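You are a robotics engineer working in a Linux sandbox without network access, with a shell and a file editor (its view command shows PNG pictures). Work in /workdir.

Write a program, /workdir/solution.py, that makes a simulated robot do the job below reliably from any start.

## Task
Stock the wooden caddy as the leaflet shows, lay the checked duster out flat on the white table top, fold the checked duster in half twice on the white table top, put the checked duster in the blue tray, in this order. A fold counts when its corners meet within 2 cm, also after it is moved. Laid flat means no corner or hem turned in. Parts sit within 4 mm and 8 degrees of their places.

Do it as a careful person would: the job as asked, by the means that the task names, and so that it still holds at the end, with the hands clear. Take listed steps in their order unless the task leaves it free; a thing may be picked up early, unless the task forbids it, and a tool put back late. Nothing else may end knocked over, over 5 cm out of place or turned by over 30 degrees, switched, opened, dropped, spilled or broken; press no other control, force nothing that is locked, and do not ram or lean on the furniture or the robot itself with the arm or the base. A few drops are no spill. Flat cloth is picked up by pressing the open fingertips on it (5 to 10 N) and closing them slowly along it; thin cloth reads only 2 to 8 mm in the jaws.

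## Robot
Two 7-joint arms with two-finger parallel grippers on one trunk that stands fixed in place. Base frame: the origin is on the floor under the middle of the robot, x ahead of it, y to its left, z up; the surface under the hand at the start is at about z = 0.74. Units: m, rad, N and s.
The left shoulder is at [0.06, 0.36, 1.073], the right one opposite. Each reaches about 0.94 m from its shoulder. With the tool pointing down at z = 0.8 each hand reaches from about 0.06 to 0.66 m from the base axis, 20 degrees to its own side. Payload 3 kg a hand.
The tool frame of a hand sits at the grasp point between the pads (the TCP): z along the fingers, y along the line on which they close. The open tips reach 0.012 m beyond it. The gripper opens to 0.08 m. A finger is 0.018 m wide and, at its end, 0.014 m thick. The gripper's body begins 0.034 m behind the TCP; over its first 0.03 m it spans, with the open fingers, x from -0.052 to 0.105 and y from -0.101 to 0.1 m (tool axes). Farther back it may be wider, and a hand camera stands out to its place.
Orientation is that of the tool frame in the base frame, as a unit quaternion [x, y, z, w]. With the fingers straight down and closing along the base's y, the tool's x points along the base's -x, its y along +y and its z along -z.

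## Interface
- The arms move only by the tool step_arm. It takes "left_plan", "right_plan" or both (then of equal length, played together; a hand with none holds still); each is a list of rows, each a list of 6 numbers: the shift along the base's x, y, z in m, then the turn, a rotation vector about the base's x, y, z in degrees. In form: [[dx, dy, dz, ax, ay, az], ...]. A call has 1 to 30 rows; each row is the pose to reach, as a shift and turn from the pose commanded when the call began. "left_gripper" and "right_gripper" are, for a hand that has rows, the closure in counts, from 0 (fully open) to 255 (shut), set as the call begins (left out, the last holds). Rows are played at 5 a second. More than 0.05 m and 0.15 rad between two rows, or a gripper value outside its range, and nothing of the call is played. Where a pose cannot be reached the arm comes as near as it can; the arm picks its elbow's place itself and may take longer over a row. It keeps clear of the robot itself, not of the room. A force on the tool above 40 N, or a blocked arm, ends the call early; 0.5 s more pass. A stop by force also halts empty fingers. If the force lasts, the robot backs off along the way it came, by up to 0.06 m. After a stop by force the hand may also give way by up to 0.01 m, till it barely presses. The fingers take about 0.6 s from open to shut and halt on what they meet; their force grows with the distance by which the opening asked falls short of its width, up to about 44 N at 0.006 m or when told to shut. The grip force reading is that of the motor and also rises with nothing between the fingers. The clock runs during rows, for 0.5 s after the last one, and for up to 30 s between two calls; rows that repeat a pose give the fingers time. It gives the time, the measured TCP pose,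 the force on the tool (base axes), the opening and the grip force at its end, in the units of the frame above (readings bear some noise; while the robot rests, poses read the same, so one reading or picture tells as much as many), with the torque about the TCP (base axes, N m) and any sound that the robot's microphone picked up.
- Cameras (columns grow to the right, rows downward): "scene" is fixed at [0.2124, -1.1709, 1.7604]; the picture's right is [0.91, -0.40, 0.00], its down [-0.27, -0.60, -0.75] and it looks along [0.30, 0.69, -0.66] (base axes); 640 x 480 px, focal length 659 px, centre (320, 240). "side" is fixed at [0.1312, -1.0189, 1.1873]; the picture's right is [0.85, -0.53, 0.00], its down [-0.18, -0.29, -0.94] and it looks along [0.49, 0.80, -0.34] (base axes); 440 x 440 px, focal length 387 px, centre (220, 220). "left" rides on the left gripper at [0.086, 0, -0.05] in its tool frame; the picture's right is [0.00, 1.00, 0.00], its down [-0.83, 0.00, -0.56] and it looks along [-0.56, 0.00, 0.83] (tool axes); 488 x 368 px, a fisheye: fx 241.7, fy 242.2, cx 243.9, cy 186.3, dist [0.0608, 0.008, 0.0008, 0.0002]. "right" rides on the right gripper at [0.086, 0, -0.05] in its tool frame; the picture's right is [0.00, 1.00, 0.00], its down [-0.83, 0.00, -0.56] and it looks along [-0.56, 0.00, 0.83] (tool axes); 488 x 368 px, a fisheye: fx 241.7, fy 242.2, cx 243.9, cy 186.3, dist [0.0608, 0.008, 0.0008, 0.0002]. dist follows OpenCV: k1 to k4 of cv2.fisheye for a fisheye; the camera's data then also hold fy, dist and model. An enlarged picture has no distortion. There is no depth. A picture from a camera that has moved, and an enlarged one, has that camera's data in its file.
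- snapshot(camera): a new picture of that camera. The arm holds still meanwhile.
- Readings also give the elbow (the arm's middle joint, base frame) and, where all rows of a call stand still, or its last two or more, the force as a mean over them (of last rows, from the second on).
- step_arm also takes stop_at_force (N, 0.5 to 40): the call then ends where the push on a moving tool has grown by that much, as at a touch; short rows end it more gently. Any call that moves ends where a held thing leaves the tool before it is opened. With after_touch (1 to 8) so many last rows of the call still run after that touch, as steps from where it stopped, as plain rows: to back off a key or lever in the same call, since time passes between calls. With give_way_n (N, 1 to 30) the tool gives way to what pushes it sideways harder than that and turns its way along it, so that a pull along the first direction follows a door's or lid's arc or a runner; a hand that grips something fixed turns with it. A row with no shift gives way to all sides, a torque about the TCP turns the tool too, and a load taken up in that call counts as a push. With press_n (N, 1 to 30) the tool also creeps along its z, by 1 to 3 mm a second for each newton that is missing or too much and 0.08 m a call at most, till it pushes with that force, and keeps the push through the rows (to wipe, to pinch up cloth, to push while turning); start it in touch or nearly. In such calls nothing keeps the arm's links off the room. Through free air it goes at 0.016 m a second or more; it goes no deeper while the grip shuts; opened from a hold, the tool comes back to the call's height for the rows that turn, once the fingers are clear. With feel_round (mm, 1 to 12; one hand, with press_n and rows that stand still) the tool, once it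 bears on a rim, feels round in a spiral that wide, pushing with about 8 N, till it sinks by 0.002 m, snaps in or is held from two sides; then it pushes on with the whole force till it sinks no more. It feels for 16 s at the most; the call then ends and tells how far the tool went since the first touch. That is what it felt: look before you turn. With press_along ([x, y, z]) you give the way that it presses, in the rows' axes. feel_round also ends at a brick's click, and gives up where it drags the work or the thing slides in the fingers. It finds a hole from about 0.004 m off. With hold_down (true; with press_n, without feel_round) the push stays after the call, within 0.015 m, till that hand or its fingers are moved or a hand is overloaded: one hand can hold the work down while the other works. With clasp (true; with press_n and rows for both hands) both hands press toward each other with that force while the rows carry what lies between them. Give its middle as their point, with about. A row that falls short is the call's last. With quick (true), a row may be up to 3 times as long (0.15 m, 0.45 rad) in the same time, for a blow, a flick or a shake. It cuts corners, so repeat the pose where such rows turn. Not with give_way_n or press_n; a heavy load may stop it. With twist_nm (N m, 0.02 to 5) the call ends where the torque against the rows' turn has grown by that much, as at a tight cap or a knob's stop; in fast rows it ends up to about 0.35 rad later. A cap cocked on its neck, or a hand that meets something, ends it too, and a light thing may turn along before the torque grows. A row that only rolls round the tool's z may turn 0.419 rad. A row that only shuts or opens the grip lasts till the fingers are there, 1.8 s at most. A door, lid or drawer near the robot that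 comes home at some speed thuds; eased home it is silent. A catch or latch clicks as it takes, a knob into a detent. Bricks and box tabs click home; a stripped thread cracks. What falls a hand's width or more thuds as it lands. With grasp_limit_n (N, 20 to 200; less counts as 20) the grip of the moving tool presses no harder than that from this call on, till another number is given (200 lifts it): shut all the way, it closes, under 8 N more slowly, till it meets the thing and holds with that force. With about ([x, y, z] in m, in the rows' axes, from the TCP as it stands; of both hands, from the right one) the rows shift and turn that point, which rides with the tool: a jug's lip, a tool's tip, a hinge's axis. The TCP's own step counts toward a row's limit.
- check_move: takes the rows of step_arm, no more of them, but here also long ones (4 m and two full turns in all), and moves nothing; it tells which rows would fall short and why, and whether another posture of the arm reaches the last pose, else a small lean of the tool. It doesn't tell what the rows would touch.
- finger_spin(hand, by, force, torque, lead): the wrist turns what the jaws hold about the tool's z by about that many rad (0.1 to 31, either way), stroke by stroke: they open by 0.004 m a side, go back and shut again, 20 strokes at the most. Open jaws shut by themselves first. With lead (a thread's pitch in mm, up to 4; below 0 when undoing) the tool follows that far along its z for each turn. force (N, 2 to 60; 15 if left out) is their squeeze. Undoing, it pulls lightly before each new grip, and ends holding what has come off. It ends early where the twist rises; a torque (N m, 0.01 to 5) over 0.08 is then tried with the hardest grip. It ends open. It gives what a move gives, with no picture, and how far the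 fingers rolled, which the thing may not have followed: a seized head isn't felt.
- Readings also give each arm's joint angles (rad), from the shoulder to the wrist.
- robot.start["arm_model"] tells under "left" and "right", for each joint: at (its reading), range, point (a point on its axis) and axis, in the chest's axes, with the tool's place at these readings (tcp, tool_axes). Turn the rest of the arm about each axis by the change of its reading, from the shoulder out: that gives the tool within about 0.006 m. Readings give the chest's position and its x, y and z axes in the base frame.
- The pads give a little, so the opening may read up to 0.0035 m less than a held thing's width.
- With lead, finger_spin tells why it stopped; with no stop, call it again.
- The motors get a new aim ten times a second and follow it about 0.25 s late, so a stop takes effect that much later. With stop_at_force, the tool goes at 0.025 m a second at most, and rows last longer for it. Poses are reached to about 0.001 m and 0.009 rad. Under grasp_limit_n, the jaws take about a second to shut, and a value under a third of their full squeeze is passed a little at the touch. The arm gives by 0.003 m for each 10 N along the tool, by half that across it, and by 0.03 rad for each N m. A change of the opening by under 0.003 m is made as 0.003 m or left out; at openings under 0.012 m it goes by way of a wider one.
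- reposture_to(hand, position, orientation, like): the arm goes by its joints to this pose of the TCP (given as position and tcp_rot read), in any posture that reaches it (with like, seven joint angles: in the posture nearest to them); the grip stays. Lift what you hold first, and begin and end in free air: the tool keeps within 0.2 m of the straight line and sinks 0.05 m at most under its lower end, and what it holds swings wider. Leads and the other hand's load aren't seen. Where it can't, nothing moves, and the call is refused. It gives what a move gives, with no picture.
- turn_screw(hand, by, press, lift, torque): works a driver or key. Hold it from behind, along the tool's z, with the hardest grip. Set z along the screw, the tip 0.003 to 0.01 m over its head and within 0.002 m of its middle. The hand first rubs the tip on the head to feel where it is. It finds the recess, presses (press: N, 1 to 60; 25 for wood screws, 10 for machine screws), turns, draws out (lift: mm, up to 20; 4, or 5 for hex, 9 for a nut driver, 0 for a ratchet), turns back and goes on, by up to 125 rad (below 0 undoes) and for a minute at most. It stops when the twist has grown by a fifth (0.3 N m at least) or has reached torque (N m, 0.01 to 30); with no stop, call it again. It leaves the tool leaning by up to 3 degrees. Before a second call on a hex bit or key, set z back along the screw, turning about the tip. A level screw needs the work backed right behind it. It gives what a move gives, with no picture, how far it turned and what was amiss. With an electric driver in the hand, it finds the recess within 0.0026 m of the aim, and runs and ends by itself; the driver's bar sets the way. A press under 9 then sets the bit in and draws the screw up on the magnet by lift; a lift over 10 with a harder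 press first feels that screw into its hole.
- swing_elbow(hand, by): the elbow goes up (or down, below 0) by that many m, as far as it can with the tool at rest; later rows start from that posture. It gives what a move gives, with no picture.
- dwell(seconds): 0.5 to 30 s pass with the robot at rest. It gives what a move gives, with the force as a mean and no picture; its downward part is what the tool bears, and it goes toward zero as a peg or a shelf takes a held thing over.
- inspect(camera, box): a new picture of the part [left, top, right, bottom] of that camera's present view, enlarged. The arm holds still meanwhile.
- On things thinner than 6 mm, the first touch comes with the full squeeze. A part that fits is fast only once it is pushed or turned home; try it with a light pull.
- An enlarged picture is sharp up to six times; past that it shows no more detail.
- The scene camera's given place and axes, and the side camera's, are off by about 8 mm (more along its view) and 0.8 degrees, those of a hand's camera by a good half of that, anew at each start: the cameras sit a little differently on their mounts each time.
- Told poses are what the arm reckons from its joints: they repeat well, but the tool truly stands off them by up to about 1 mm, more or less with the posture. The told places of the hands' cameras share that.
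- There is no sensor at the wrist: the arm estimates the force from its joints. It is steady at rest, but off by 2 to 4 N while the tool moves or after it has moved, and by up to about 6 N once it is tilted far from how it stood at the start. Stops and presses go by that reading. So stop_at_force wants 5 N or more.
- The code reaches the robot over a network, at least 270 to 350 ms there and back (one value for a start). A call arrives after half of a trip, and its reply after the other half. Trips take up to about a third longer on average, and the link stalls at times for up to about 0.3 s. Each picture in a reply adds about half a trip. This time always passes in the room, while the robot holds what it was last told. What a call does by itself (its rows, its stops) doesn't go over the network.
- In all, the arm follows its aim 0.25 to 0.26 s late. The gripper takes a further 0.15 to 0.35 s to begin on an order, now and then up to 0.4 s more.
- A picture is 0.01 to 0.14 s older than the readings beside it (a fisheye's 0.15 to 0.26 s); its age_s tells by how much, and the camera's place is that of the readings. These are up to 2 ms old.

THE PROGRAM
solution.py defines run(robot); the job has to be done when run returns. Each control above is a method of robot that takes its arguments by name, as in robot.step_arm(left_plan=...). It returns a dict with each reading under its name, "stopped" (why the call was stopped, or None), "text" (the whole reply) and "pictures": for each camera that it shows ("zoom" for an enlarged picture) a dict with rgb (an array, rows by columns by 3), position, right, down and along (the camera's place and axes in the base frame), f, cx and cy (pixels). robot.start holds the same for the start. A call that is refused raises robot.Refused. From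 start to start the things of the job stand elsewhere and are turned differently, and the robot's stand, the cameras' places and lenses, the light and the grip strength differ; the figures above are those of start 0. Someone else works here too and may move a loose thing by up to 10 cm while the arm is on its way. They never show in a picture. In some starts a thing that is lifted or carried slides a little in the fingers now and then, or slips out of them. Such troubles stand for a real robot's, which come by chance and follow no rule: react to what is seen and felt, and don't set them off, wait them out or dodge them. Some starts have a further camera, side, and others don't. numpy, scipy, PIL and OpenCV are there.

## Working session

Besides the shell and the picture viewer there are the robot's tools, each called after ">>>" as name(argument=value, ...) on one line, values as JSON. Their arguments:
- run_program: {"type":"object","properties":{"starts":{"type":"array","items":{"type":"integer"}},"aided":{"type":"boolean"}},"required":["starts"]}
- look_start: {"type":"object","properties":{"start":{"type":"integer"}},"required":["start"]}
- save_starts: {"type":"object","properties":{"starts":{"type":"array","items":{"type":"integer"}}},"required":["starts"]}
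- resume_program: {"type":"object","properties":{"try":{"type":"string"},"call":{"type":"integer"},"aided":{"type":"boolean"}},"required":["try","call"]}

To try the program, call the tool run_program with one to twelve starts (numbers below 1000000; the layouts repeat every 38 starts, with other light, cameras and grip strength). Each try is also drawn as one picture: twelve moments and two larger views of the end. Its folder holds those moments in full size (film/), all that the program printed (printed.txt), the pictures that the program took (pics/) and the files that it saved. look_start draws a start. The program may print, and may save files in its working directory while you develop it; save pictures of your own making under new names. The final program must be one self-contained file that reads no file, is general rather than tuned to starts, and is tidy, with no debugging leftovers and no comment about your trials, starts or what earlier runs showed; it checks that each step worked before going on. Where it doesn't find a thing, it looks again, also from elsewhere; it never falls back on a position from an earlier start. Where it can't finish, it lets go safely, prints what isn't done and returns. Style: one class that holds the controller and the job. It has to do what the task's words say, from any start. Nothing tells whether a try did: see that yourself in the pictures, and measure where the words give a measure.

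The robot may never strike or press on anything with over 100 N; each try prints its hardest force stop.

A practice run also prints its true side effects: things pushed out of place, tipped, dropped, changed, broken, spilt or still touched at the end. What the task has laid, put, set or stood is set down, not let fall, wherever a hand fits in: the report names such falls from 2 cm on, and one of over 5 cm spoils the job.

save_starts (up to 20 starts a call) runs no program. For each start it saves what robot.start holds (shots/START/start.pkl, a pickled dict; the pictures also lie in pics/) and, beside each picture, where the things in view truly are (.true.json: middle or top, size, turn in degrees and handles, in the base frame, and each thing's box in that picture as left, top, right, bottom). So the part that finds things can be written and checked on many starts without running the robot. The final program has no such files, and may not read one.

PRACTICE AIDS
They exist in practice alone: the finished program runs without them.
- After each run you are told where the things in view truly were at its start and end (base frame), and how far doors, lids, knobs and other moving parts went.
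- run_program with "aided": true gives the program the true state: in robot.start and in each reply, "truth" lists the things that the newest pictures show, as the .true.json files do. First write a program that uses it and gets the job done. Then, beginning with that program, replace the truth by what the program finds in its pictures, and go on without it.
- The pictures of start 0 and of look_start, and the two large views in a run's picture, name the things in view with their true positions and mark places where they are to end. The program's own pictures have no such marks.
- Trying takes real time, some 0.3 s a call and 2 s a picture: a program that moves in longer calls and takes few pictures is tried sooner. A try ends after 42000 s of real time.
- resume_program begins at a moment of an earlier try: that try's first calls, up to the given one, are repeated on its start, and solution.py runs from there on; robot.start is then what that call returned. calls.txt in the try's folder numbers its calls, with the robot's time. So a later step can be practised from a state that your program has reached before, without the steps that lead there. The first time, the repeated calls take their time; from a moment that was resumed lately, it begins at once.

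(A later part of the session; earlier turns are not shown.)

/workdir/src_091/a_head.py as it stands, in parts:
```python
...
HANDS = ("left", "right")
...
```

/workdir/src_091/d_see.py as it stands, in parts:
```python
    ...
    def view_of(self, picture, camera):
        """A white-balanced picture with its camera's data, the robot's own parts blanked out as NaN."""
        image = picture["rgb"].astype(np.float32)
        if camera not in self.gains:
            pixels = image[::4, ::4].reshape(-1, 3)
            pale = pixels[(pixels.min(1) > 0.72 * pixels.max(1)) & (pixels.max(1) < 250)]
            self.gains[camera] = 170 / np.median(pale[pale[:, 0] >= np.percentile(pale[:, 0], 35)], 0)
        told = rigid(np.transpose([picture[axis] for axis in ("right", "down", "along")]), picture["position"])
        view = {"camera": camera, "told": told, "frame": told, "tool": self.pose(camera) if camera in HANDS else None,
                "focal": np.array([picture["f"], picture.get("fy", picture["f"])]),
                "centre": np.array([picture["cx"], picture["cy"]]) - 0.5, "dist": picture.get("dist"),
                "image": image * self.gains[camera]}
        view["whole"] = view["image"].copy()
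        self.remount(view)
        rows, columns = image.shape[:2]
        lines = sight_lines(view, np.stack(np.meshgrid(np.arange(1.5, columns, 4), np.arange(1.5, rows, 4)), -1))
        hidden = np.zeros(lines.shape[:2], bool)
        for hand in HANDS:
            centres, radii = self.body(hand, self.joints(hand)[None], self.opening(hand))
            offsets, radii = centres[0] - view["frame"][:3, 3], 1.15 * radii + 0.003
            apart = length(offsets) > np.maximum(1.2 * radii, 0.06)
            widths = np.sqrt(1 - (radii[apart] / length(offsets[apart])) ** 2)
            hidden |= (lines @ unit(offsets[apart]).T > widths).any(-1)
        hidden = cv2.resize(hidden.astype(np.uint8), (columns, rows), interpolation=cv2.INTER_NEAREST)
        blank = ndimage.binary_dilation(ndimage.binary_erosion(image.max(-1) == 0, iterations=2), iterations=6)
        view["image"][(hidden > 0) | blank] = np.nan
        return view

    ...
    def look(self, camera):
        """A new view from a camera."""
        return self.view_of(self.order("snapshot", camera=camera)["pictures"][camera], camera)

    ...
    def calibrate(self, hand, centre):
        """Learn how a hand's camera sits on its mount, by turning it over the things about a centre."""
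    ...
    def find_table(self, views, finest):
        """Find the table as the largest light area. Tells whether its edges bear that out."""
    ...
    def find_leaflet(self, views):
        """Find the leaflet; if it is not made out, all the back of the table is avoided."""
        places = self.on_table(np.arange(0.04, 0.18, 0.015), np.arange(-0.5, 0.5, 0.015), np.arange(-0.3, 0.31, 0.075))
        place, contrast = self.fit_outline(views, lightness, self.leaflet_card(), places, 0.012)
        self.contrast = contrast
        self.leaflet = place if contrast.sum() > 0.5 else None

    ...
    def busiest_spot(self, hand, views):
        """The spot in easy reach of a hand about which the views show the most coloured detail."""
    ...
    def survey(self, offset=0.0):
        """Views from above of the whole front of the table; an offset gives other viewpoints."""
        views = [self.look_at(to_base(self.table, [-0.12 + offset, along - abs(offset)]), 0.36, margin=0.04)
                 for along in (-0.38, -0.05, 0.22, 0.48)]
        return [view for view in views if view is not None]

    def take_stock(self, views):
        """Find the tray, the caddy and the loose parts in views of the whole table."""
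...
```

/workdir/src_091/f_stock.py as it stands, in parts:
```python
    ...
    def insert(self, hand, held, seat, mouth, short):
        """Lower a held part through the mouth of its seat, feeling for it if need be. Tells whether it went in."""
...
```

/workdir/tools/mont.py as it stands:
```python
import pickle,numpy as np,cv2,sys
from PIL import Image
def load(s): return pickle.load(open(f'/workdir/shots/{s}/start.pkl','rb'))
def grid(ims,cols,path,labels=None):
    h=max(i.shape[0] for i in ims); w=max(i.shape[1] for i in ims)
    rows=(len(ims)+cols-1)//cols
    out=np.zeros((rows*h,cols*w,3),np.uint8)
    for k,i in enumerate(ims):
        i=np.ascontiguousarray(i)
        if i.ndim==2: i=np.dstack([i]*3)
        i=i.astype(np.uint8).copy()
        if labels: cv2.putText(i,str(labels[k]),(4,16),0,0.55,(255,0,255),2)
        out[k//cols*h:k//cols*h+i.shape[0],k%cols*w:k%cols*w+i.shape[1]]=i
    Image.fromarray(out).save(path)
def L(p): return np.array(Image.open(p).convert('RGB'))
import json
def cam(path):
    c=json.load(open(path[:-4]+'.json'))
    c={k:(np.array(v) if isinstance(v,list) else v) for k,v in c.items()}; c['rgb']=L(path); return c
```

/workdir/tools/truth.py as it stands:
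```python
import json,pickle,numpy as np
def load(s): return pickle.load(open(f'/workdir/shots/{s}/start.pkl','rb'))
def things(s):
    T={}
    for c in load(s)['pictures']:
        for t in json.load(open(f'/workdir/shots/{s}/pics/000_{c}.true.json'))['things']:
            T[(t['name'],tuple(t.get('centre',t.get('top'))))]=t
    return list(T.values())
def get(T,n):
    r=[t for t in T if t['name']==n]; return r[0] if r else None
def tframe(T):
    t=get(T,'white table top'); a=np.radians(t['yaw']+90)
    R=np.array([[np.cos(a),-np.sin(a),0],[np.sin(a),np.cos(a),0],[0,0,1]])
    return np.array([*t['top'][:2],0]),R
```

View /workdir/view/a.png

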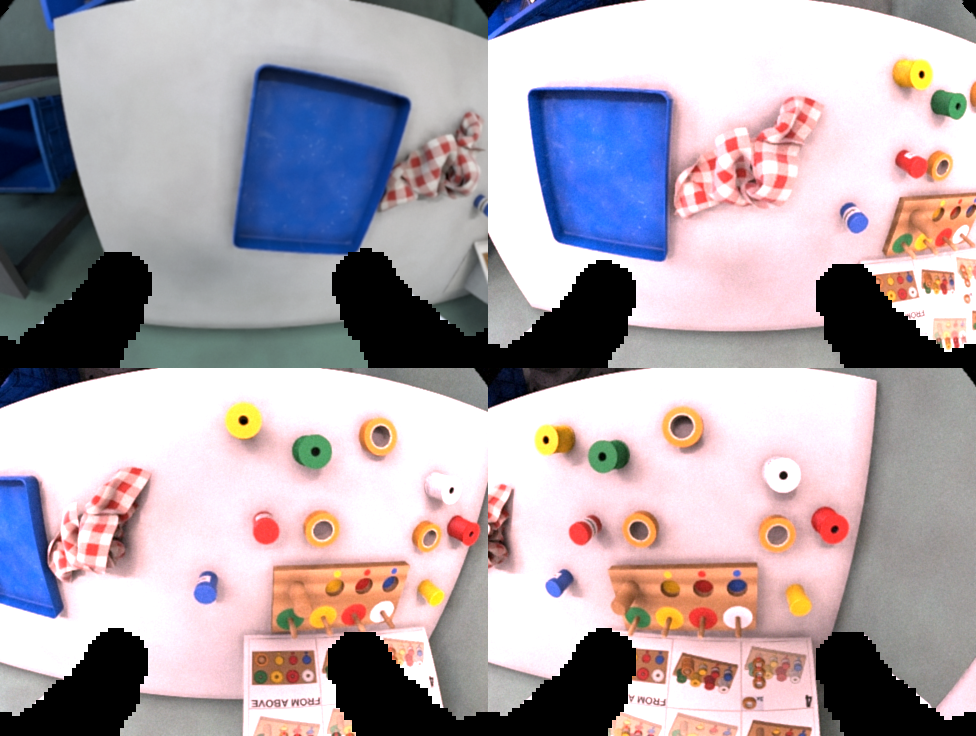

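```bash
cd /workdir && cat > /tmp/t.py <<'E'
import sys; sys.path.insert(0,'/workdir/tools')
from lib import *
def gain(f):
    p=L(f)[::4,::4].reshape(-1,3).astype(float); pale=p[(p.min(1)>0.72*p.max(1))&(p.max(1)<250)]
    return 170/np.median(pale[pale[:,0]>=np.percentile(pale[:,0],35)],0)
seen=set(); rows=[]
for R in sorted(glob.glob('/workdir/runs/*'))[::-1]:
    s=int(R.split('start')[-1])
    if s in seen: continue
    for h in HANDS:
        F=sorted(glob.glob(R+'/pics/*_%s.png'%h))
        if len(F)<9 or '/000_' not in F[0] or int(F[1].split('/')[-1].split('_')[0])>40: continue
        seen.add(s); a,b=gain(F[0]),gain(F[1]); r=np.log(a/b); rows.append((s,h[0],round(r.mean(),2),(r-r.mean()).round(2)))
print(len(rows)); 
for r in sorted(rows,key=lambda r:r[2])[:8]+sorted(rows,key=lambda r:r[2])[-12:]: print(r)
print(np.percentile([r[2] for r in rows],[10,50,90]))
E
python3 /tmp/t.py
```

```text
112
(27, 'r', np.float64(-0.15), array([ 0.01,  0.  , -0.01]))
(112, 'l', np.float64(-0.12), array([ 0.01, -0.01,  0.  ]))
(40, 'r', np.float64(-0.11), array([ 0.01,  0.  , -0.01]))
(14, 'r', np.float64(-0.09), array([ 0.01,  0.  , -0.01]))
(4, 'l', np.float64(-0.09), array([ 0.01,  0.  , -0.01]))
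(3, 'r', np.float64(-0.09), array([ 0.,  0., -0.]))
(112, 'r', np.float64(-0.08), array([ 0., -0., -0.]))
(16, 'l', np.float64(-0.08), array([ 0., -0., -0.]))
(45, 'l', np.float64(0.16), array([ 0.01, -0.  , -0.01]))
(110, 'l', np.float64(0.17), array([ 0.01, -0.  , -0.  ]))
(20, 'l', np.float64(0.17), array([-0., -0.,  0.]))
(19, 'l', np.float64(0.17), array([ 0.01, -0.  , -0.  ]))
(29, 'l', np.float64(0.2), array([ 0., -0., -0.]))
(15, 'l', np.float64(0.2), array([-0., -0.,  0.]))
(33, 'l', np.float64(0.23), array([ 0.01, -0.  , -0.  ]))
(27, 'l', np.float64(0.23), array([ 0.02, -0.01, -0.02]))
(10, 'l', np.float64(0.23), array([ 0.01, -0.  , -0.  ]))
(103, 'l', np.float64(0.24), array([ 0.03, -0.02, -0.01]))
(140, 'l', np.float64(0.4), array([ 0.13, -0.09, -0.03]))
(102, 'l', np.float64(0.43), array([ 0.09, -0.08, -0.01]))
[-0.059  0.03   0.159]
```

```bash
cd /workdir && python3 - <<'E'
s=open('src/d_see.py').read()
a=s.index('        for hand in HANDS:\n            self.calibrate(hand')
s=s[:a]+'''        self.gains.clear()
        for hand in HANDS:
            self.calibrate(hand, self.busiest_spot(hand, [view for view in views if view["camera"] in HANDS]))
        for offset in (0.0, 0.05, -0.05):
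            overview = self.saved["survey"] = self.survey(offset)
            self.find_table(overview, 0.004)
            self.find_leaflet(overview + [self.look("scene")])
            with suppress(RuntimeError):
                self.take_stock(overview)
                return
        raise RuntimeError("the tray or the caddy was not found")
'''
open('src/d_see.py','w').write(s)
E
cat tools/hist.py tools/seq.py; python3 tools/hist.py runs/082_start1{03,10,12,16,41,48,50} runs/081* runs/080* | cut -c1-420; grep -n "" runs/082_start112/log.txt | sed -n 95,150p | cut -c1-190
```

```text
import sys,re
for r in sys.argv[1:]:
    out=''; lays={}
    for l in open(r+'/log.txt'):
        if l.startswith('  DUSTER'): out+=' | %s:%d'%(l.split()[1],100*float(l.split()[-1]))
        elif l.startswith('  taut'): out+='/%s'%l.split()[1][2:4]
        elif l.startswith('  lay'): lays[re.search(r'\[.*\]',l)[0]]=l.split()[-3][:2]
        elif l.startswith('  flat True'): out+='F'
        elif l.startswith('  act'): m=re.search(r'\[.*\]',l); out+=' '+l.split()[1]+(lays.get(m[0],'?') if m else '')
        elif l.startswith('Trouble'): out+=' !'+('reach' if 'reach' in l else 'fing' if 'fingers' in l else 'force' if 'force' in l else l.split()[-1])
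        elif l.startswith('  crumpled'): out+=' cr'
        elif l.startswith('Traceback'): out+=' CRASH'
        elif l.startswith('  FOLD'): out+=' ['+l.split('| e')[-1].strip()+']'
        elif l.startswith('STAGE stowed') or l.startswith('STAGE home'): out+=' %s %.0f'%(l.split()[1],1000*float(l.split()[2]))
    print(r[5:],out)
# seq.py cols size run k... : top views at one scale, with the pinches that followed
exec(open('/workdir/tools/lib.py').read())
import re,os
cols,size=int(sys.argv[1]),int(sys.argv[2]); ims=[]; R=float(os.environ.get('R',0.28))
for a in sys.argv[3:]:
    if not a.isdigit(): r='/workdir/runs/'+a; log=open(r+'/log.txt').read(); continue
    d=undump(r+'/dust%02d.pkl'%int(a)); O=d['outline']; c=(O.min(0)+O.max(0))/2; st=2*R/size
    im=topshow(sample(d['views'][-1],level_grid(c,R,st,TABLE_Z+0.003))*1.2); n=len(im)
    px=lambda p:tuple(np.int32(np.round((n-1)/2-(np.array(p)[1::-1]-c[::-1])/st)).tolist())
    if d['truth']:
        for k,p in enumerate(d['truth']['own_corners']): cv2.circle(im,px(p),3,(0,255,0) if k%2 else (0,160,255),-1)
    seg=log.split('  DUSTER %d '%int(a))[1].split('  DUSTER')[0]
    for l in [l for l in seg.split('\n') if 'press_n' in l][:1]:
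        for p in re.findall(r' p(\[.*?\])',l): cv2.circle(im,px(eval(p)),6,(0,0,255),2)
    cv2.putText(im,r.split('start')[1]+'.'+a+' '+' '.join(re.findall(r'taut (\S+)',seg)+re.findall(r'  act (\S+)',seg)),(2,14),0,0.5,(255,0,255),2); ims.append(cv2.resize(im,(size,size)))
montage(ims,cols,'/workdir/view/a.png')
082_start103  | 1:15 tr | 2:39 H1.0in/42 | 3:56 H1.3in/20 | 4:69 W2.2ou/30 | 5:79 sl | 6:100F [9,14 0,7 max 323] | 7:51 [6,-6 -5,-16 max 21] | 8:26 | 9:26 tr | 10:21 tr | 11:27 H0.8in/30 | 12:55 H1.8in/27 | 13:78 W2.4ou/24 | 14:74 sl | 15:88 W1.7ou/24 | 16:73 sl | 17:85 W2.3ou/21 | 18:73 sl | 19:86 W2.3ou/21 | 20:74 sl CRASH
082_start110  | 1:21 tr | 2:37 H1.2in/25 | 3:70 W3.1ou/34 | 4:81 sl | 5:100F [1,7 -1,5 max 322] | 6:51 [3,-13 0,-8 max 23] | 7:27 !meet | 8:27 tr | 9:20 tr | 10:21 tr | 11:39 H0.9in/27 | 12:47 H1.1in/36 | 13:53 H1.4in/18 | 14:70 W2.3ou/27 | 15:79 sl | 16:99F [-12,-13 0,-19 max 330] | 17:52 !meet | 18:52 tr | 19:23 H1.0in/27 | 20:33 H2.0in/22 | 21:35 H1.1in/25 | 22:59 H2.8in/24 | 23:94 W2.8ou/25 | 24:85 sl | 25:100F [
082_start112  | 1:17 tr | 2:35 H1.3in !fing | 3:35 H1.3in !fing | 4:35 H1.3in !fing | 5:35 H1.4in !fing | 6:35 H0.6in !fing | 7:34 H1.4in !fing | 8:34 H0.5in !fing | 9:34 H2.1in/38 | 10:28 H1.3in/29 | 11:70 W2.9ou/34 | 12:80 sl CRASH
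082_start116  | 1:21 tr | 2:41 H1.2in/45 | 3:37 H1.1in/34 | 4:45 H1.3in/46 | 5:34 H1.1in/33 | 6:31 H1.2in/47 | 7:24 H1.6in/45 | 8:26 H1.1in/34 | 9:34 H1.4in/45 | 10:44 H0.9in/31 | 11:38 H1.3in/44 | 12:30 H1.5on/22 CRASH
082_start141  | 1:15 tr | 2:27 H1.0in/39 | 3:51 H2.2in/22 | 4:80 H2.0in/16 | 5:83 W2.3ou/27 | 6:77 sl | 7:97 W3.1ou/35 | 8:79 sl | 9:100F [10,16 -14,19 max 332] | 10:51 !meet | 11:51 tr | 12:54 H0.9in/48 | 13:55 H2.2in/22 | 14:88 W2.8ou/25 | 15:87 sl | 16:100F [1,-4 1,-4 max 319] | 17:51 [10,7 26,12 max 33] | 18:27 !meet | 19:27 tr | 20:21 tr !fing | 21:22 tr | 22:24 tr | 23:33 H0.7in/31 | 24:33 H1.3in/17 | 25:57 H2.
082_start148  | 1:21 tr | 2:43 H1.5in/16 | 3:68 H2.5in/30 | 4:89 W3.0ou/34 | 5:83 sl | 6:100F [0,-4 0,-5 max 319] | 7:51 | 8:26 !meet | 9:26 tr | 10:17 tr | 11:22 tr | 12:39 H1.0in/32 | 13:31 H0.6in/32 | 14:33 H0.8in/33 | 15:44 H1.1in/34 | 16:90 W2.6ou/24 | 17:86 sl | 18:100 W3.2ou/35 | 19:83 sl | 20:100F [0,-6 -4,-15 max 319] | 21:51 [-16,11 -1,4 max 26] | 22:24 | 23:24 tr | 24:24 tr | 25:21 tr | 26:28 H0.6in/31 | 2
082_start150  | 1:17 tr | 2:33 H1.4in/41 | 3:36 H1.6in !fing | 4:39 H1.4in/30 | 5:48 H2.0in/16 | 6:72 W2.3ou/27 | 7:79 sl | 8:100F [0,1 -2,0 max 316] | 9:50 | 10:23 !meet | 11:23 tr | 12:21 tr | 13:27 tr | 14:31 H1.4in/17 | 15:25 H1.1in/34 | 16:31 H0.5in/40 | 17:44 H1.0in/32 | 18:52 H1.4in/24 | 19:81 W2.8ou/24 | 20:87 sl | 21:99 W3.1ou/35 | 22:83 sl CRASH
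081_start37  !fing | 1:15 tr | 2:31 H0.8in/42 | 3:39 tr | 4:36 H1.1in !fing | 5:36 H1.1in/45 | 6:50 H0.8in !fing | 7:51 H0.6in/33 | 8:56 H0.9in/45 | 9:54 H0.7on/32 | 10:41 H1.2in/45 | 11:56 H1.5on/21 | 12:74 H0.5in/46 | 13:52 H1.5on/17 | 14:87 W2.3ou/26 CRASH
081_start38  | 1:17 tr | 2:32 H0.9in/43 | 3:57 H2.0in/21 | 4:80 W2.3ou/27 | 5:73 sl | 6:90 W2.8ou/25 | 7:87 sl | 8:100F | 9:97 | 10:97 | 11:96 [0,8 -1,6 max 322] | 12:51 | 13:51 | 14:50 | 15:50 | 16:50 | 17:50 | 18:50 | 19:50 | 20:47 | 21:48 | 22:48 | 23:48 | 24:49 | 25:49 [3,-4 18,-19 max 32] | 26:27 CRASH
081_start39  | 1:17 tr | 2:28 H0.9in !fing | 3:28 H0.7in/36 | 4:38 H0.5in/38 | 5:45 H1.0in/36 | 6:52 H0.9in !fing | 7:51 H0.6in/19 | 8:57 H2.3on/25 | 9:81 W2.0ou/24 | 10:85 sl | 11:99F | 12:96 | 13:93 | 14:94 [0,0 -1,-2 max 317] | 15:51 | 16:51 | 17:51 | 18:50 | 19:50 | 20:49 | 21:49 | 22:51 | 23:50 | 24:50 | 25:50 | 26:50 | 27:50 | 28:49 | 29:50 | 30:51 | 31:51 | 32:50 | 33:50 | 34:50 | 35:50 | 36:50 | 37:50 CRASH
081_start40  | 1:21 tr | 2:30 H1.0in/47 | 3:47 H0.9in/34 | 4:88 W3.1ou/34 | 5:82 sl | 6:100F [-1,-5 -3,-5 max 319] | 7:51 | 8:51 | 9:51 | 10:51 | 11:51 | 12:50 | 13:50 | 14:50 | 15:51 | 16:50 [-9,11 9,5 max 27] | 17:27 | 18:27 | 19:25 CRASH
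081_start42  !fing | 1:19 H1.0in/34 | 2:36 H0.9in/29 | 3:53 H0.9in !fing | 4:50 H0.7in/33 | 5:52 H1.5on/21 | 6:98F | 7:95 | 8:94 | 9:91 | 10:89 | 11:89 | 12:90 | 13:87 | 14:89 | 15:87 | 16:90 | 17:91 | 18:90 | 19:88 | 20:87 CRASH
081_start43  | 1:18 tr | 2:41 H1.7in !fing | 3:39 H1.3in/17 | 4:55 H3.0in !fing | 5:56 H2.7in !fing | 6:55 H1.9in !fing | 7:56 H0.8in !fing | 8:55 H0.6in/35 | 9:85 W3.1ou/35 | 10:82 sl | 11:98F [0,-2 0,-2 max 319] | 12:51 | 13:51 | 14:50 | 15:50 | 16:51 | 17:50 | 18:50 | 19:50 | 20:47 | 21:48 | 22:49 | 23:49 | 24:48 | 25:48 | 26:50 | 27:49 | 28:50 | 29:51 | 30:50 | 31:50 | 32:49 [24,34 -9,-7 max 51] | 33:27 CRASH
081_start44  | 1:19 tr | 2:32 H0.9in !fing | 3:32 H0.8in/26 | 4:56 H2.8in !one | 5:56 H2.5in/24 | 6:64 H2.5in/27 | 7:87 W3.1ou/34 | 8:79 sl | 9:100F | 10:96 | 11:92 | 12:92 | 13:89 | 14:87 | 15:86 | 16:84 [22,3 0,6 max 321] | 17:48 | 18:48 | 19:49 | 20:48 | 21:49 | 22:48 | 23:49 | 24:50 | 25:49 [32,-32 -23,44 max 89] | 26:30 CRASH
081_start45  | 1:19 tr | 2:30 H0.7in/36 | 3:46 H2.9in/34 | 4:65 H2.4in/31 | 5:90 W3.1ou/35 | 6:80 sl | 7:100F [0,5 1,4 max 322] | 8:51 | 9:51 | 10:51 | 11:50 | 12:51 | 13:51 | 14:50 | 15:51 | 16:50 | 17:50 [37,-14 20,-8 max 46] | 18:28 CRASH
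081_start47  !fing | 1:16 tr | 2:19 H0.7in/22 | 3:38 H2.1in !fing | 4:39 H2.0in/32 | 5:71 W3.1ou/34 | 6:76 sl | 7:100F [1,-4 0,-2 max 318] | 8:51 | 9:51 | 10:50 | 11:50 | 12:50 | 13:49 | 14:50 | 15:49 | 16:49 [-5,-6 -13,12 max 182] | 17:28 CRASH
081_start69  | 1:14 tr | 2:37 H0.8in/46 | 3:56 H1.6on/19 | 4:92 W2.3ou/32 | 5:67 tr !fing | 6:66 tr | 7:43 H0.9in !fing | 8:33 H0.8on !way | 9:33 tr | 10:31 H0.8in/35 | 11:24 H0.9on !fing | 12:24 H0.9on/26 | 13:41 H2.0on/16 | 14:68 H2.1on/16 CRASH
080_start24  | 1:22 tr | 2:41 H1.0on/43 | 3:47 H1.3in/16 | 4:88 H1.7in/29 | 5:83 H1.3in !fing | 6:83 H0.9in !fing | 7:81 H2.3in/26 | 8:83 H2.0in/16 | 9:76 H2.2in/17 | 10:83 H2.3in/27 | 11:87 H2.5in/27 | 12:82 W2.6ou !fing | 13:14 tr | 14:36 tr | 15:47 H0.6in !fing | 16:47 tr | 17:42 H0.7in !fing | 18:44 tr | 19:42 H0.6in !fing | 20:43 tr CRASH
080_start26  !one !one | 1:18 tr | 2:32 H1.0in/42 | 3:56 H2.1in/23 | 4:83 W2.8ou/24 | 5:86 sl | 6:99F [0,-5 1,-5 max 319] | 7:51 [-11,12 3,6 max 19] | 8:26 | 9:26 | 10:26 stowed 19 | 11:25 CRASH
080_start27  !fing | 1:15 tr | 2:35 tr | 3:42 H1.0in/48 | 4:46 H1.3in/16 | 5:78 W2.8ou/33 | 6:66 sl | 7:89 W2.8ou/24 | 8:85 sl | 9:100F [0,-2 0,-2 max 318] | 10:51 [7,17 22,15 max 35] | 11:27 !meet | 12:27 tr | 13:45 H0.9in/35 | 14:65 H2.4in/24 | 15:88 W3.0ou/35 | 16:82 sl | 17:100F [11,8 0,9 max 323] | 18:51 [8,-11 -20,-30 max 42] | 19:27 !meet | 20:27 H1.4in/17 | 21:28 H0.8in !fing | 22:28 tr !fing | 23:28 H0.8in !
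080_start28  | 1:22 tr | 2:42 H1.0in/44 | 3:56 H0.8in/35 | 4:89 W3.1ou/35 | 5:77 sl | 6:100F [0,4 0,3 max 320] | 7:51 [34,-26 5,-10 max 47] | 8:28 !meet | 9:28 H2.0on/16 | 10:32 tr !fing | 11:31 tr | 12:24 tr !fing | 13:24 tr | 14:22 tr | 15:35 H1.2in/46 | 16:51 H0.6in/34 | 17:85 W3.0ou/35 | 18:81 sl | 19:99F [0,0 -12,-11 max 314] | 20:51 [4,-1 -5,6 max 20] | 21:26 !reach | 22:26 H2.0on/16 | 23:26 H1.8on/16 | 24:55
080_start29  | 1:18 tr | 2:37 H0.9in/42 | 3:46 H0.8in/32 | 4:82 W3.1ou/34 | 5:77 sl | 6:100F !reach | 7:51 W2.8ou/25 | 8:35 tr | 9:24 H0.8on/29 | 10:41 H1.5on/20 | 11:53 H0.8on/16 | 12:90 H1.5on/16 | 13:75 H2.2on/21 | 14:84 W2.8ou/25 | 15:82 sl | 16:99F !reach | 17:50 W2.8ou/26 !force | 18:37 tr | 19:33 tr !fing | 20:33 tr | 21:49 H0.9in !fing | 22:48 tr | 23:45 H0.9in !fing | 24:46
080_start30  | 1:17 tr | 2:37 H0.9in/41 | 3:56 H1.3in/16 | 4:88 H1.1in/25 | 5:82 H2.4in/30 | 6:81 H1.9in/28 | 7:82 H2.4in/29 | 8:83 H1.3in/26 | 9:83 H2.5in/27 | 10:83 H2.5in/27 | 11:83 H2.5in/27 | 12:83 H2.5in/27 | 13:84 H2.5in/27 | 14:83 H2.5in/27 | 15:83 H2.5in/27 | 16:84 H2.5in/27 | 17:83 H2.5in/27 | 18:84 H2.5in/27 | 19:83 H2.5in/27 | 20:83 H1.3in/26 CRASH
080_start31  !fing | 1:14 tr | 2:27 H0.9in/41 | 3:53 H1.0in/35 | 4:84 W3.1ou/34 | 5:77 W3.1ou !fing | 6:80 sl | 7:99 sl | 8:99 W3.1ou/35 !force | 9:75 W3.1ou/35 | 10:66 tr !fing | 11:64 tr !fing | 12:64 H0.7on !way | 13:64 H0.7on !way | 14:64 H0.7on !way | 15:64 H0.7on !way | 16:64 H0.7on !way | 17:64 H0.7on !way | 18:64 H0.7on !way | 19:64 H0.7on !way | 20:64 H0.7on !way CRASH
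080_start32  !seat | 1:16 H1.1in/28 | 2:46 H2.4in/30 | 3:82 W3.1ou/34 | 4:82 sl | 5:100F [0,-4 0,-7 max 321] | 6:51 [-13,-8 0,-8 max 17] | 7:26 | 8:26 | 9:25 stowed 17 | 10:25 home 17
080_start33  !fing | 1:17 tr | 2:39 H1.1in/49 | 3:50 H0.8in/31 | 4:44 tr | 5:35 H1.2in/46 | 6:48 H0.9in/35 | 7:79 W3.1ou/35 | 8:77 sl | 9:99F [-3,-5 0,-4 max 319] | 10:50 [-15,10 -7,5 max 24] | 11:27 !reach | 12:27 tr | 13:41 H0.8in/40 | 14:37 H0.9on/48 !force | 15:43 tr | 16:34 H1.2in/49 | 17:42 H0.8on/33 | 18:34 H1.2in/44 | 19:46 H0.9on/31 | 20:45 H1.1in/42 | 21:54 W2.6ou/25 | 22:72 sl | 23:96 sl | 24:97
080_start34  | 1:21 tr | 2:32 H1.0in/39 | 3:48 H0.9in/21 | 4:70 H2.3in/27 | 5:81 H2.0in/16 | 6:91 W2.8ou/24 | 7:84 sl | 8:99F [1,-4 0,-3 max 317] | 9:51 [8,16 19,16 max 35] | 10:26 !meet | 11:26 H2.0in !fing | 12:15 tr | 13:25 tr | 14:33 H0.9in/39 | 15:46 H0.8in/19 | 16:82 W2.8ou/24 | 17:82 sl | 18:99F [-2,17 -15,16 max 329] | 19:51 !meet | 20:51 W2.8ou/25 CRASH
080_start35  | 1:17 tr | 2:39 H0.7in/41 | 3:50 H1.5in/21 | 4:84 W2.8ou/24 | 5:85 sl | 6:100F [0,-3 1,-3 max 318] | 7:51 [0,18 -1,10 max 34] | 8:28 !meet | 9:28 tr | 10:37 H1.0in/42 | 11:53 H1.6in/16 | 12:91 W2.8ou/25 | 13:84 sl | 14:100F [1,7 0,3 max 321] | 15:51 cr | 16:50 [-4,-8 -18,-10 max 25] | 17:27 !meet | 18:27 tr | 19:39 H0.9in/43 | 20:37 H1.0in/33 | 21:78 H2.5in/27 | 22:80 H2.5in/26 | 23:88 W3.0ou/34 | 24:82
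080_start36  | 1:17 tr | 2:33 H1.0in/47 | 3:52 H2.0in/23 | 4:69 H2.3in/27 | 5:81 H2.5in/26 | 6:81 H2.5in/27 | 7:83 H2.5in/26 | 8:82 H2.5in/27 | 9:84 H2.5in/27 | 10:84 H2.5in/27 | 11:84 H2.5in/27 | 12:83 H2.5in/27 | 13:84 H2.5in/27 | 14:83 H2.5in/27 | 15:85 H2.5in/27 | 16:82 H2.5in/27 | 17:83 H2.5in/27 | 18:83 H2.5in/27 | 19:84 H2.5in/27 | 20:83 H2.5in/27 CRASH
95:#82 167.2/217 step  l n4 p[0.6988, 0.1748, 0.8545] f[-1.0, -1.6, 0.8] w0.0417  
96:#83 168.6/221 step  r n1 p[0.5171, -0.1232, 0.7712] f[0.7, 1.4, -1.0] w0.0417  
97:#84 170.2/222 step  r n4 p[0.5172, -0.1239, 0.8512] f[1.5, 1.5, -1.1] w0.0417  
98:#85 173.0/223 repo  r n0 p[0.3329, -0.5458, 1.0404] f[1.8, 1.6, -1.5] w0.0417 dq 0.02 
99:#86 177.5/225 repo  l n0 p[0.6133, 0.0211, 1.1423] f[0.0, -0.4, 1.4] w0.0417 dq 0.01 
100:#87 177.5/226 snap left  
101:#88 177.5/227 insp left  
102:  DUSTER 3 [[0.497, -0.154], [0.673, 0.075], [0.747, 0.188], [0.627, 0.082]] adj [289. 136. 160. 269.] 0.78 0.35
103:  lies [   6.  -26. -167.  -87.   73.   51.] [-0.    0.1   0.23 -0.64]
104:  holds 1.25 1.01
105:  lay 0.99 left right [0.715  0.0258 0.2045] in inf 0.1
106:  act H1.3 [0.715  0.0258 0.2045]
107:#89 186.0/233 repo  l n0 p[0.7171, 0.161, 0.8413] f[-0.5, -0.1, 0.2] w0.0417 dq 0.04 
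108:#90 188.9/234 repo  r n0 p[0.5162, -0.1175, 0.8411] f[0.9, 0.7, -0.8] w0.0417 dq 0.02 
109:#91 191.3/236 step  l n6 p[0.7176, 0.1608, 0.7614] f[0.0, -1.9, 0.7] w0.0694 r n6 p[0.5164, -0.1174, 0.761] f[0.5, 1.9, -1.7] w0.0698  
110:#92 193.2/239 step  l n5 p[0.718, 0.1606, 0.7552] f[-3.3, -1.2, 7.2] w0.0698 r n5 p[0.5173, -0.1177, 0.7523] f[-1.1, -0.6, 8.6] w0.0694  press_n 
111:  MOVED checked duster [0.603, 0.042, 0.747] [0.615, 0.037, 0.747] None None tilt None
112:#93 195.9/247 step  l n1 p[0.7184, 0.1609, 0.7553] f[-1.1, 0.5, 7.9] w0.0 r n1 p[0.5163, -0.1183, 0.7522] f[-2.1, -1.2, 9.5] w0.0117  press_n 
113:#94 197.3/251 step  l n3 p[0.7172, 0.1603, 0.7599] f[-0.7, -0.3, 0.2] w0.0 r n3 p[0.5161, -0.1183, 0.758] f[0.6, 1.2, -0.9] w0.0117  
114:Trouble in laying the duster out: it is not in the fingers
115:#95 199.2/256 step  l n3 p[0.7172, 0.1605, 0.7699] f[-1.1, -2.2, -0.8] w0.0 r n3 p[0.5164, -0.1184, 0.7675] f[0.3, 1.2, -1.3] w0.0117  
116:#96 200.6/260 step  l n1 p[0.7172, 0.1605, 0.7699] f[-0.9, -2.1, -0.7] w0.0417  
117:#97 202.2/265 step  l n4 p[0.7171, 0.1611, 0.8494] f[0.6, 1.0, 0.3] w0.0417  
118:#98 203.8/269 step  r n1 p[0.5164, -0.1184, 0.7675] f[0.7, 1.2, -1.1] w0.0417  
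119:#99 205.4/271 step  r n4 p[0.5164, -0.1183, 0.8474] f[0.5, 0.0, -1.4] w0.0417  
120:#100 208.4/273 repo  r n0 p[0.3315, -0.5462, 1.0402] f[1.3, 1.1, -1.2] w0.0417 dq 0.01 
121:#101 213.1/275 repo  l n0 p[0.6239, 0.0194, 1.1421] f[0.3, -0.6, -1.3] w0.0417 dq 0.01 
122:#102 213.1/276 snap left  
123:#103 213.1/276 insp left  
124:  DUSTER 4 [[0.492, -0.152], [0.688, 0.061], [0.774, 0.165], [0.641, 0.074]] adj [290. 136. 161. 271.] 0.779 0.35
125:  lies [  -1.  -20. -169.  -77.   72.   50.] [-0.11  0.14  0.31 -0.61]
126:  holds 1.32 0.38
127:  lay 1.07 left right [0.7151 0.0258 0.2045] in inf 0.1
128:  act H1.3 [0.7151 0.0258 0.2045]
129:#104 221.8/283 repo  l n0 p[0.7463, 0.1467, 0.8407] f[0.5, -1.0, -0.1] w0.0417 dq 0.04 
130:#105 224.5/284 repo  r n0 p[0.506, -0.1131, 0.8414] f[0.1, 1.5, -2.1] w0.0417 dq 0.01 
131:#106 227.0/286 step  l n6 p[0.7462, 0.147, 0.7615] f[-2.1, -0.8, 0.2] w0.0515 r n6 p[0.5066, -0.113, 0.761] f[0.3, 1.1, 0.3] w0.0515  
132:#107 228.8/290 step  l n5 p[0.7468, 0.147, 0.7552] f[-3.2, -1.2, 8.4] w0.0519 r n5 p[0.5067, -0.1128, 0.7537] f[0.5, 0.8, 7.5] w0.0519  press_n 
133:#108 231.8/299 step  l n1 p[0.7471, 0.1473, 0.7554] f[-1.2, -0.3, 8.2] w0.0 r n1 p[0.5078, -0.113, 0.7542] f[0.3, 1.3, 8.2] w0.0035  press_n 
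134:#109 233.2/303 step  l n3 p[0.7459, 0.1474, 0.7603] f[-0.8, -0.9, 1.6] w0.0 r n3 p[0.506, -0.1132, 0.7602] f[1.2, 1.0, -1.1] w0.0035  
135:Trouble in laying the duster out: it is not in the fingers
136:#110 235.1/308 step  l n3 p[0.746, 0.147, 0.7706] f[0.7, -0.9, -1.2] w0.0 r n3 p[0.5059, -0.1133, 0.7696] f[0.7, 2.3, -1.5] w0.0035  
137:#111 236.7/312 step  l n1 p[0.746, 0.147, 0.7705] f[0.7, -0.7, -1.0] w0.0421  
138:#112 238.3/317 step  l n4 p[0.7461, 0.1473, 0.8505] f[-0.4, -0.2, -0.6] w0.0421  
139:#113 239.7/320 step  r n1 p[0.5059, -0.1133, 0.7695] f[0.6, 2.2, -1.5] w0.0417  
140:#114 241.4/322 step  r n4 p[0.5064, -0.1131, 0.85] f[1.7, 1.7, -1.6] w0.0417  
141:#115 244.2/324 repo  r n0 p[0.3324, -0.546, 1.0402] f[1.4, 1.0, -0.6] w0.0417 dq 0.02 
142:#116 248.9/326 repo  l n0 p[0.6367, 0.0163, 1.1423] f[-1.8, -1.4, -0.9] w0.0421 dq 0.01 
143:#117 248.9/327 snap left  
144:#118 248.9/327 insp left  
145:  DUSTER 5 [[0.472, -0.125], [0.698, 0.048], [0.794, 0.143], [0.652, 0.065]] adj [285. 136. 162. 262.] 0.779 0.35
146:  lies [  -1.  -20. -166.  -79.   79.   57.] [-0.16  0.11  0.3  -0.63]
147:  holds 1.35 1.10
148:  lay 1.04 left right [0.7162 0.026  0.2045] in inf 0.1
149:  act H1.4 [0.7162 0.026  0.2045]
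150:#119 257.6/333 repo  l n0 p[0.772, 0.1292, 0.8406] f[-1.6, -2.1, 0.6] w0.0421 dq 0.03 
```

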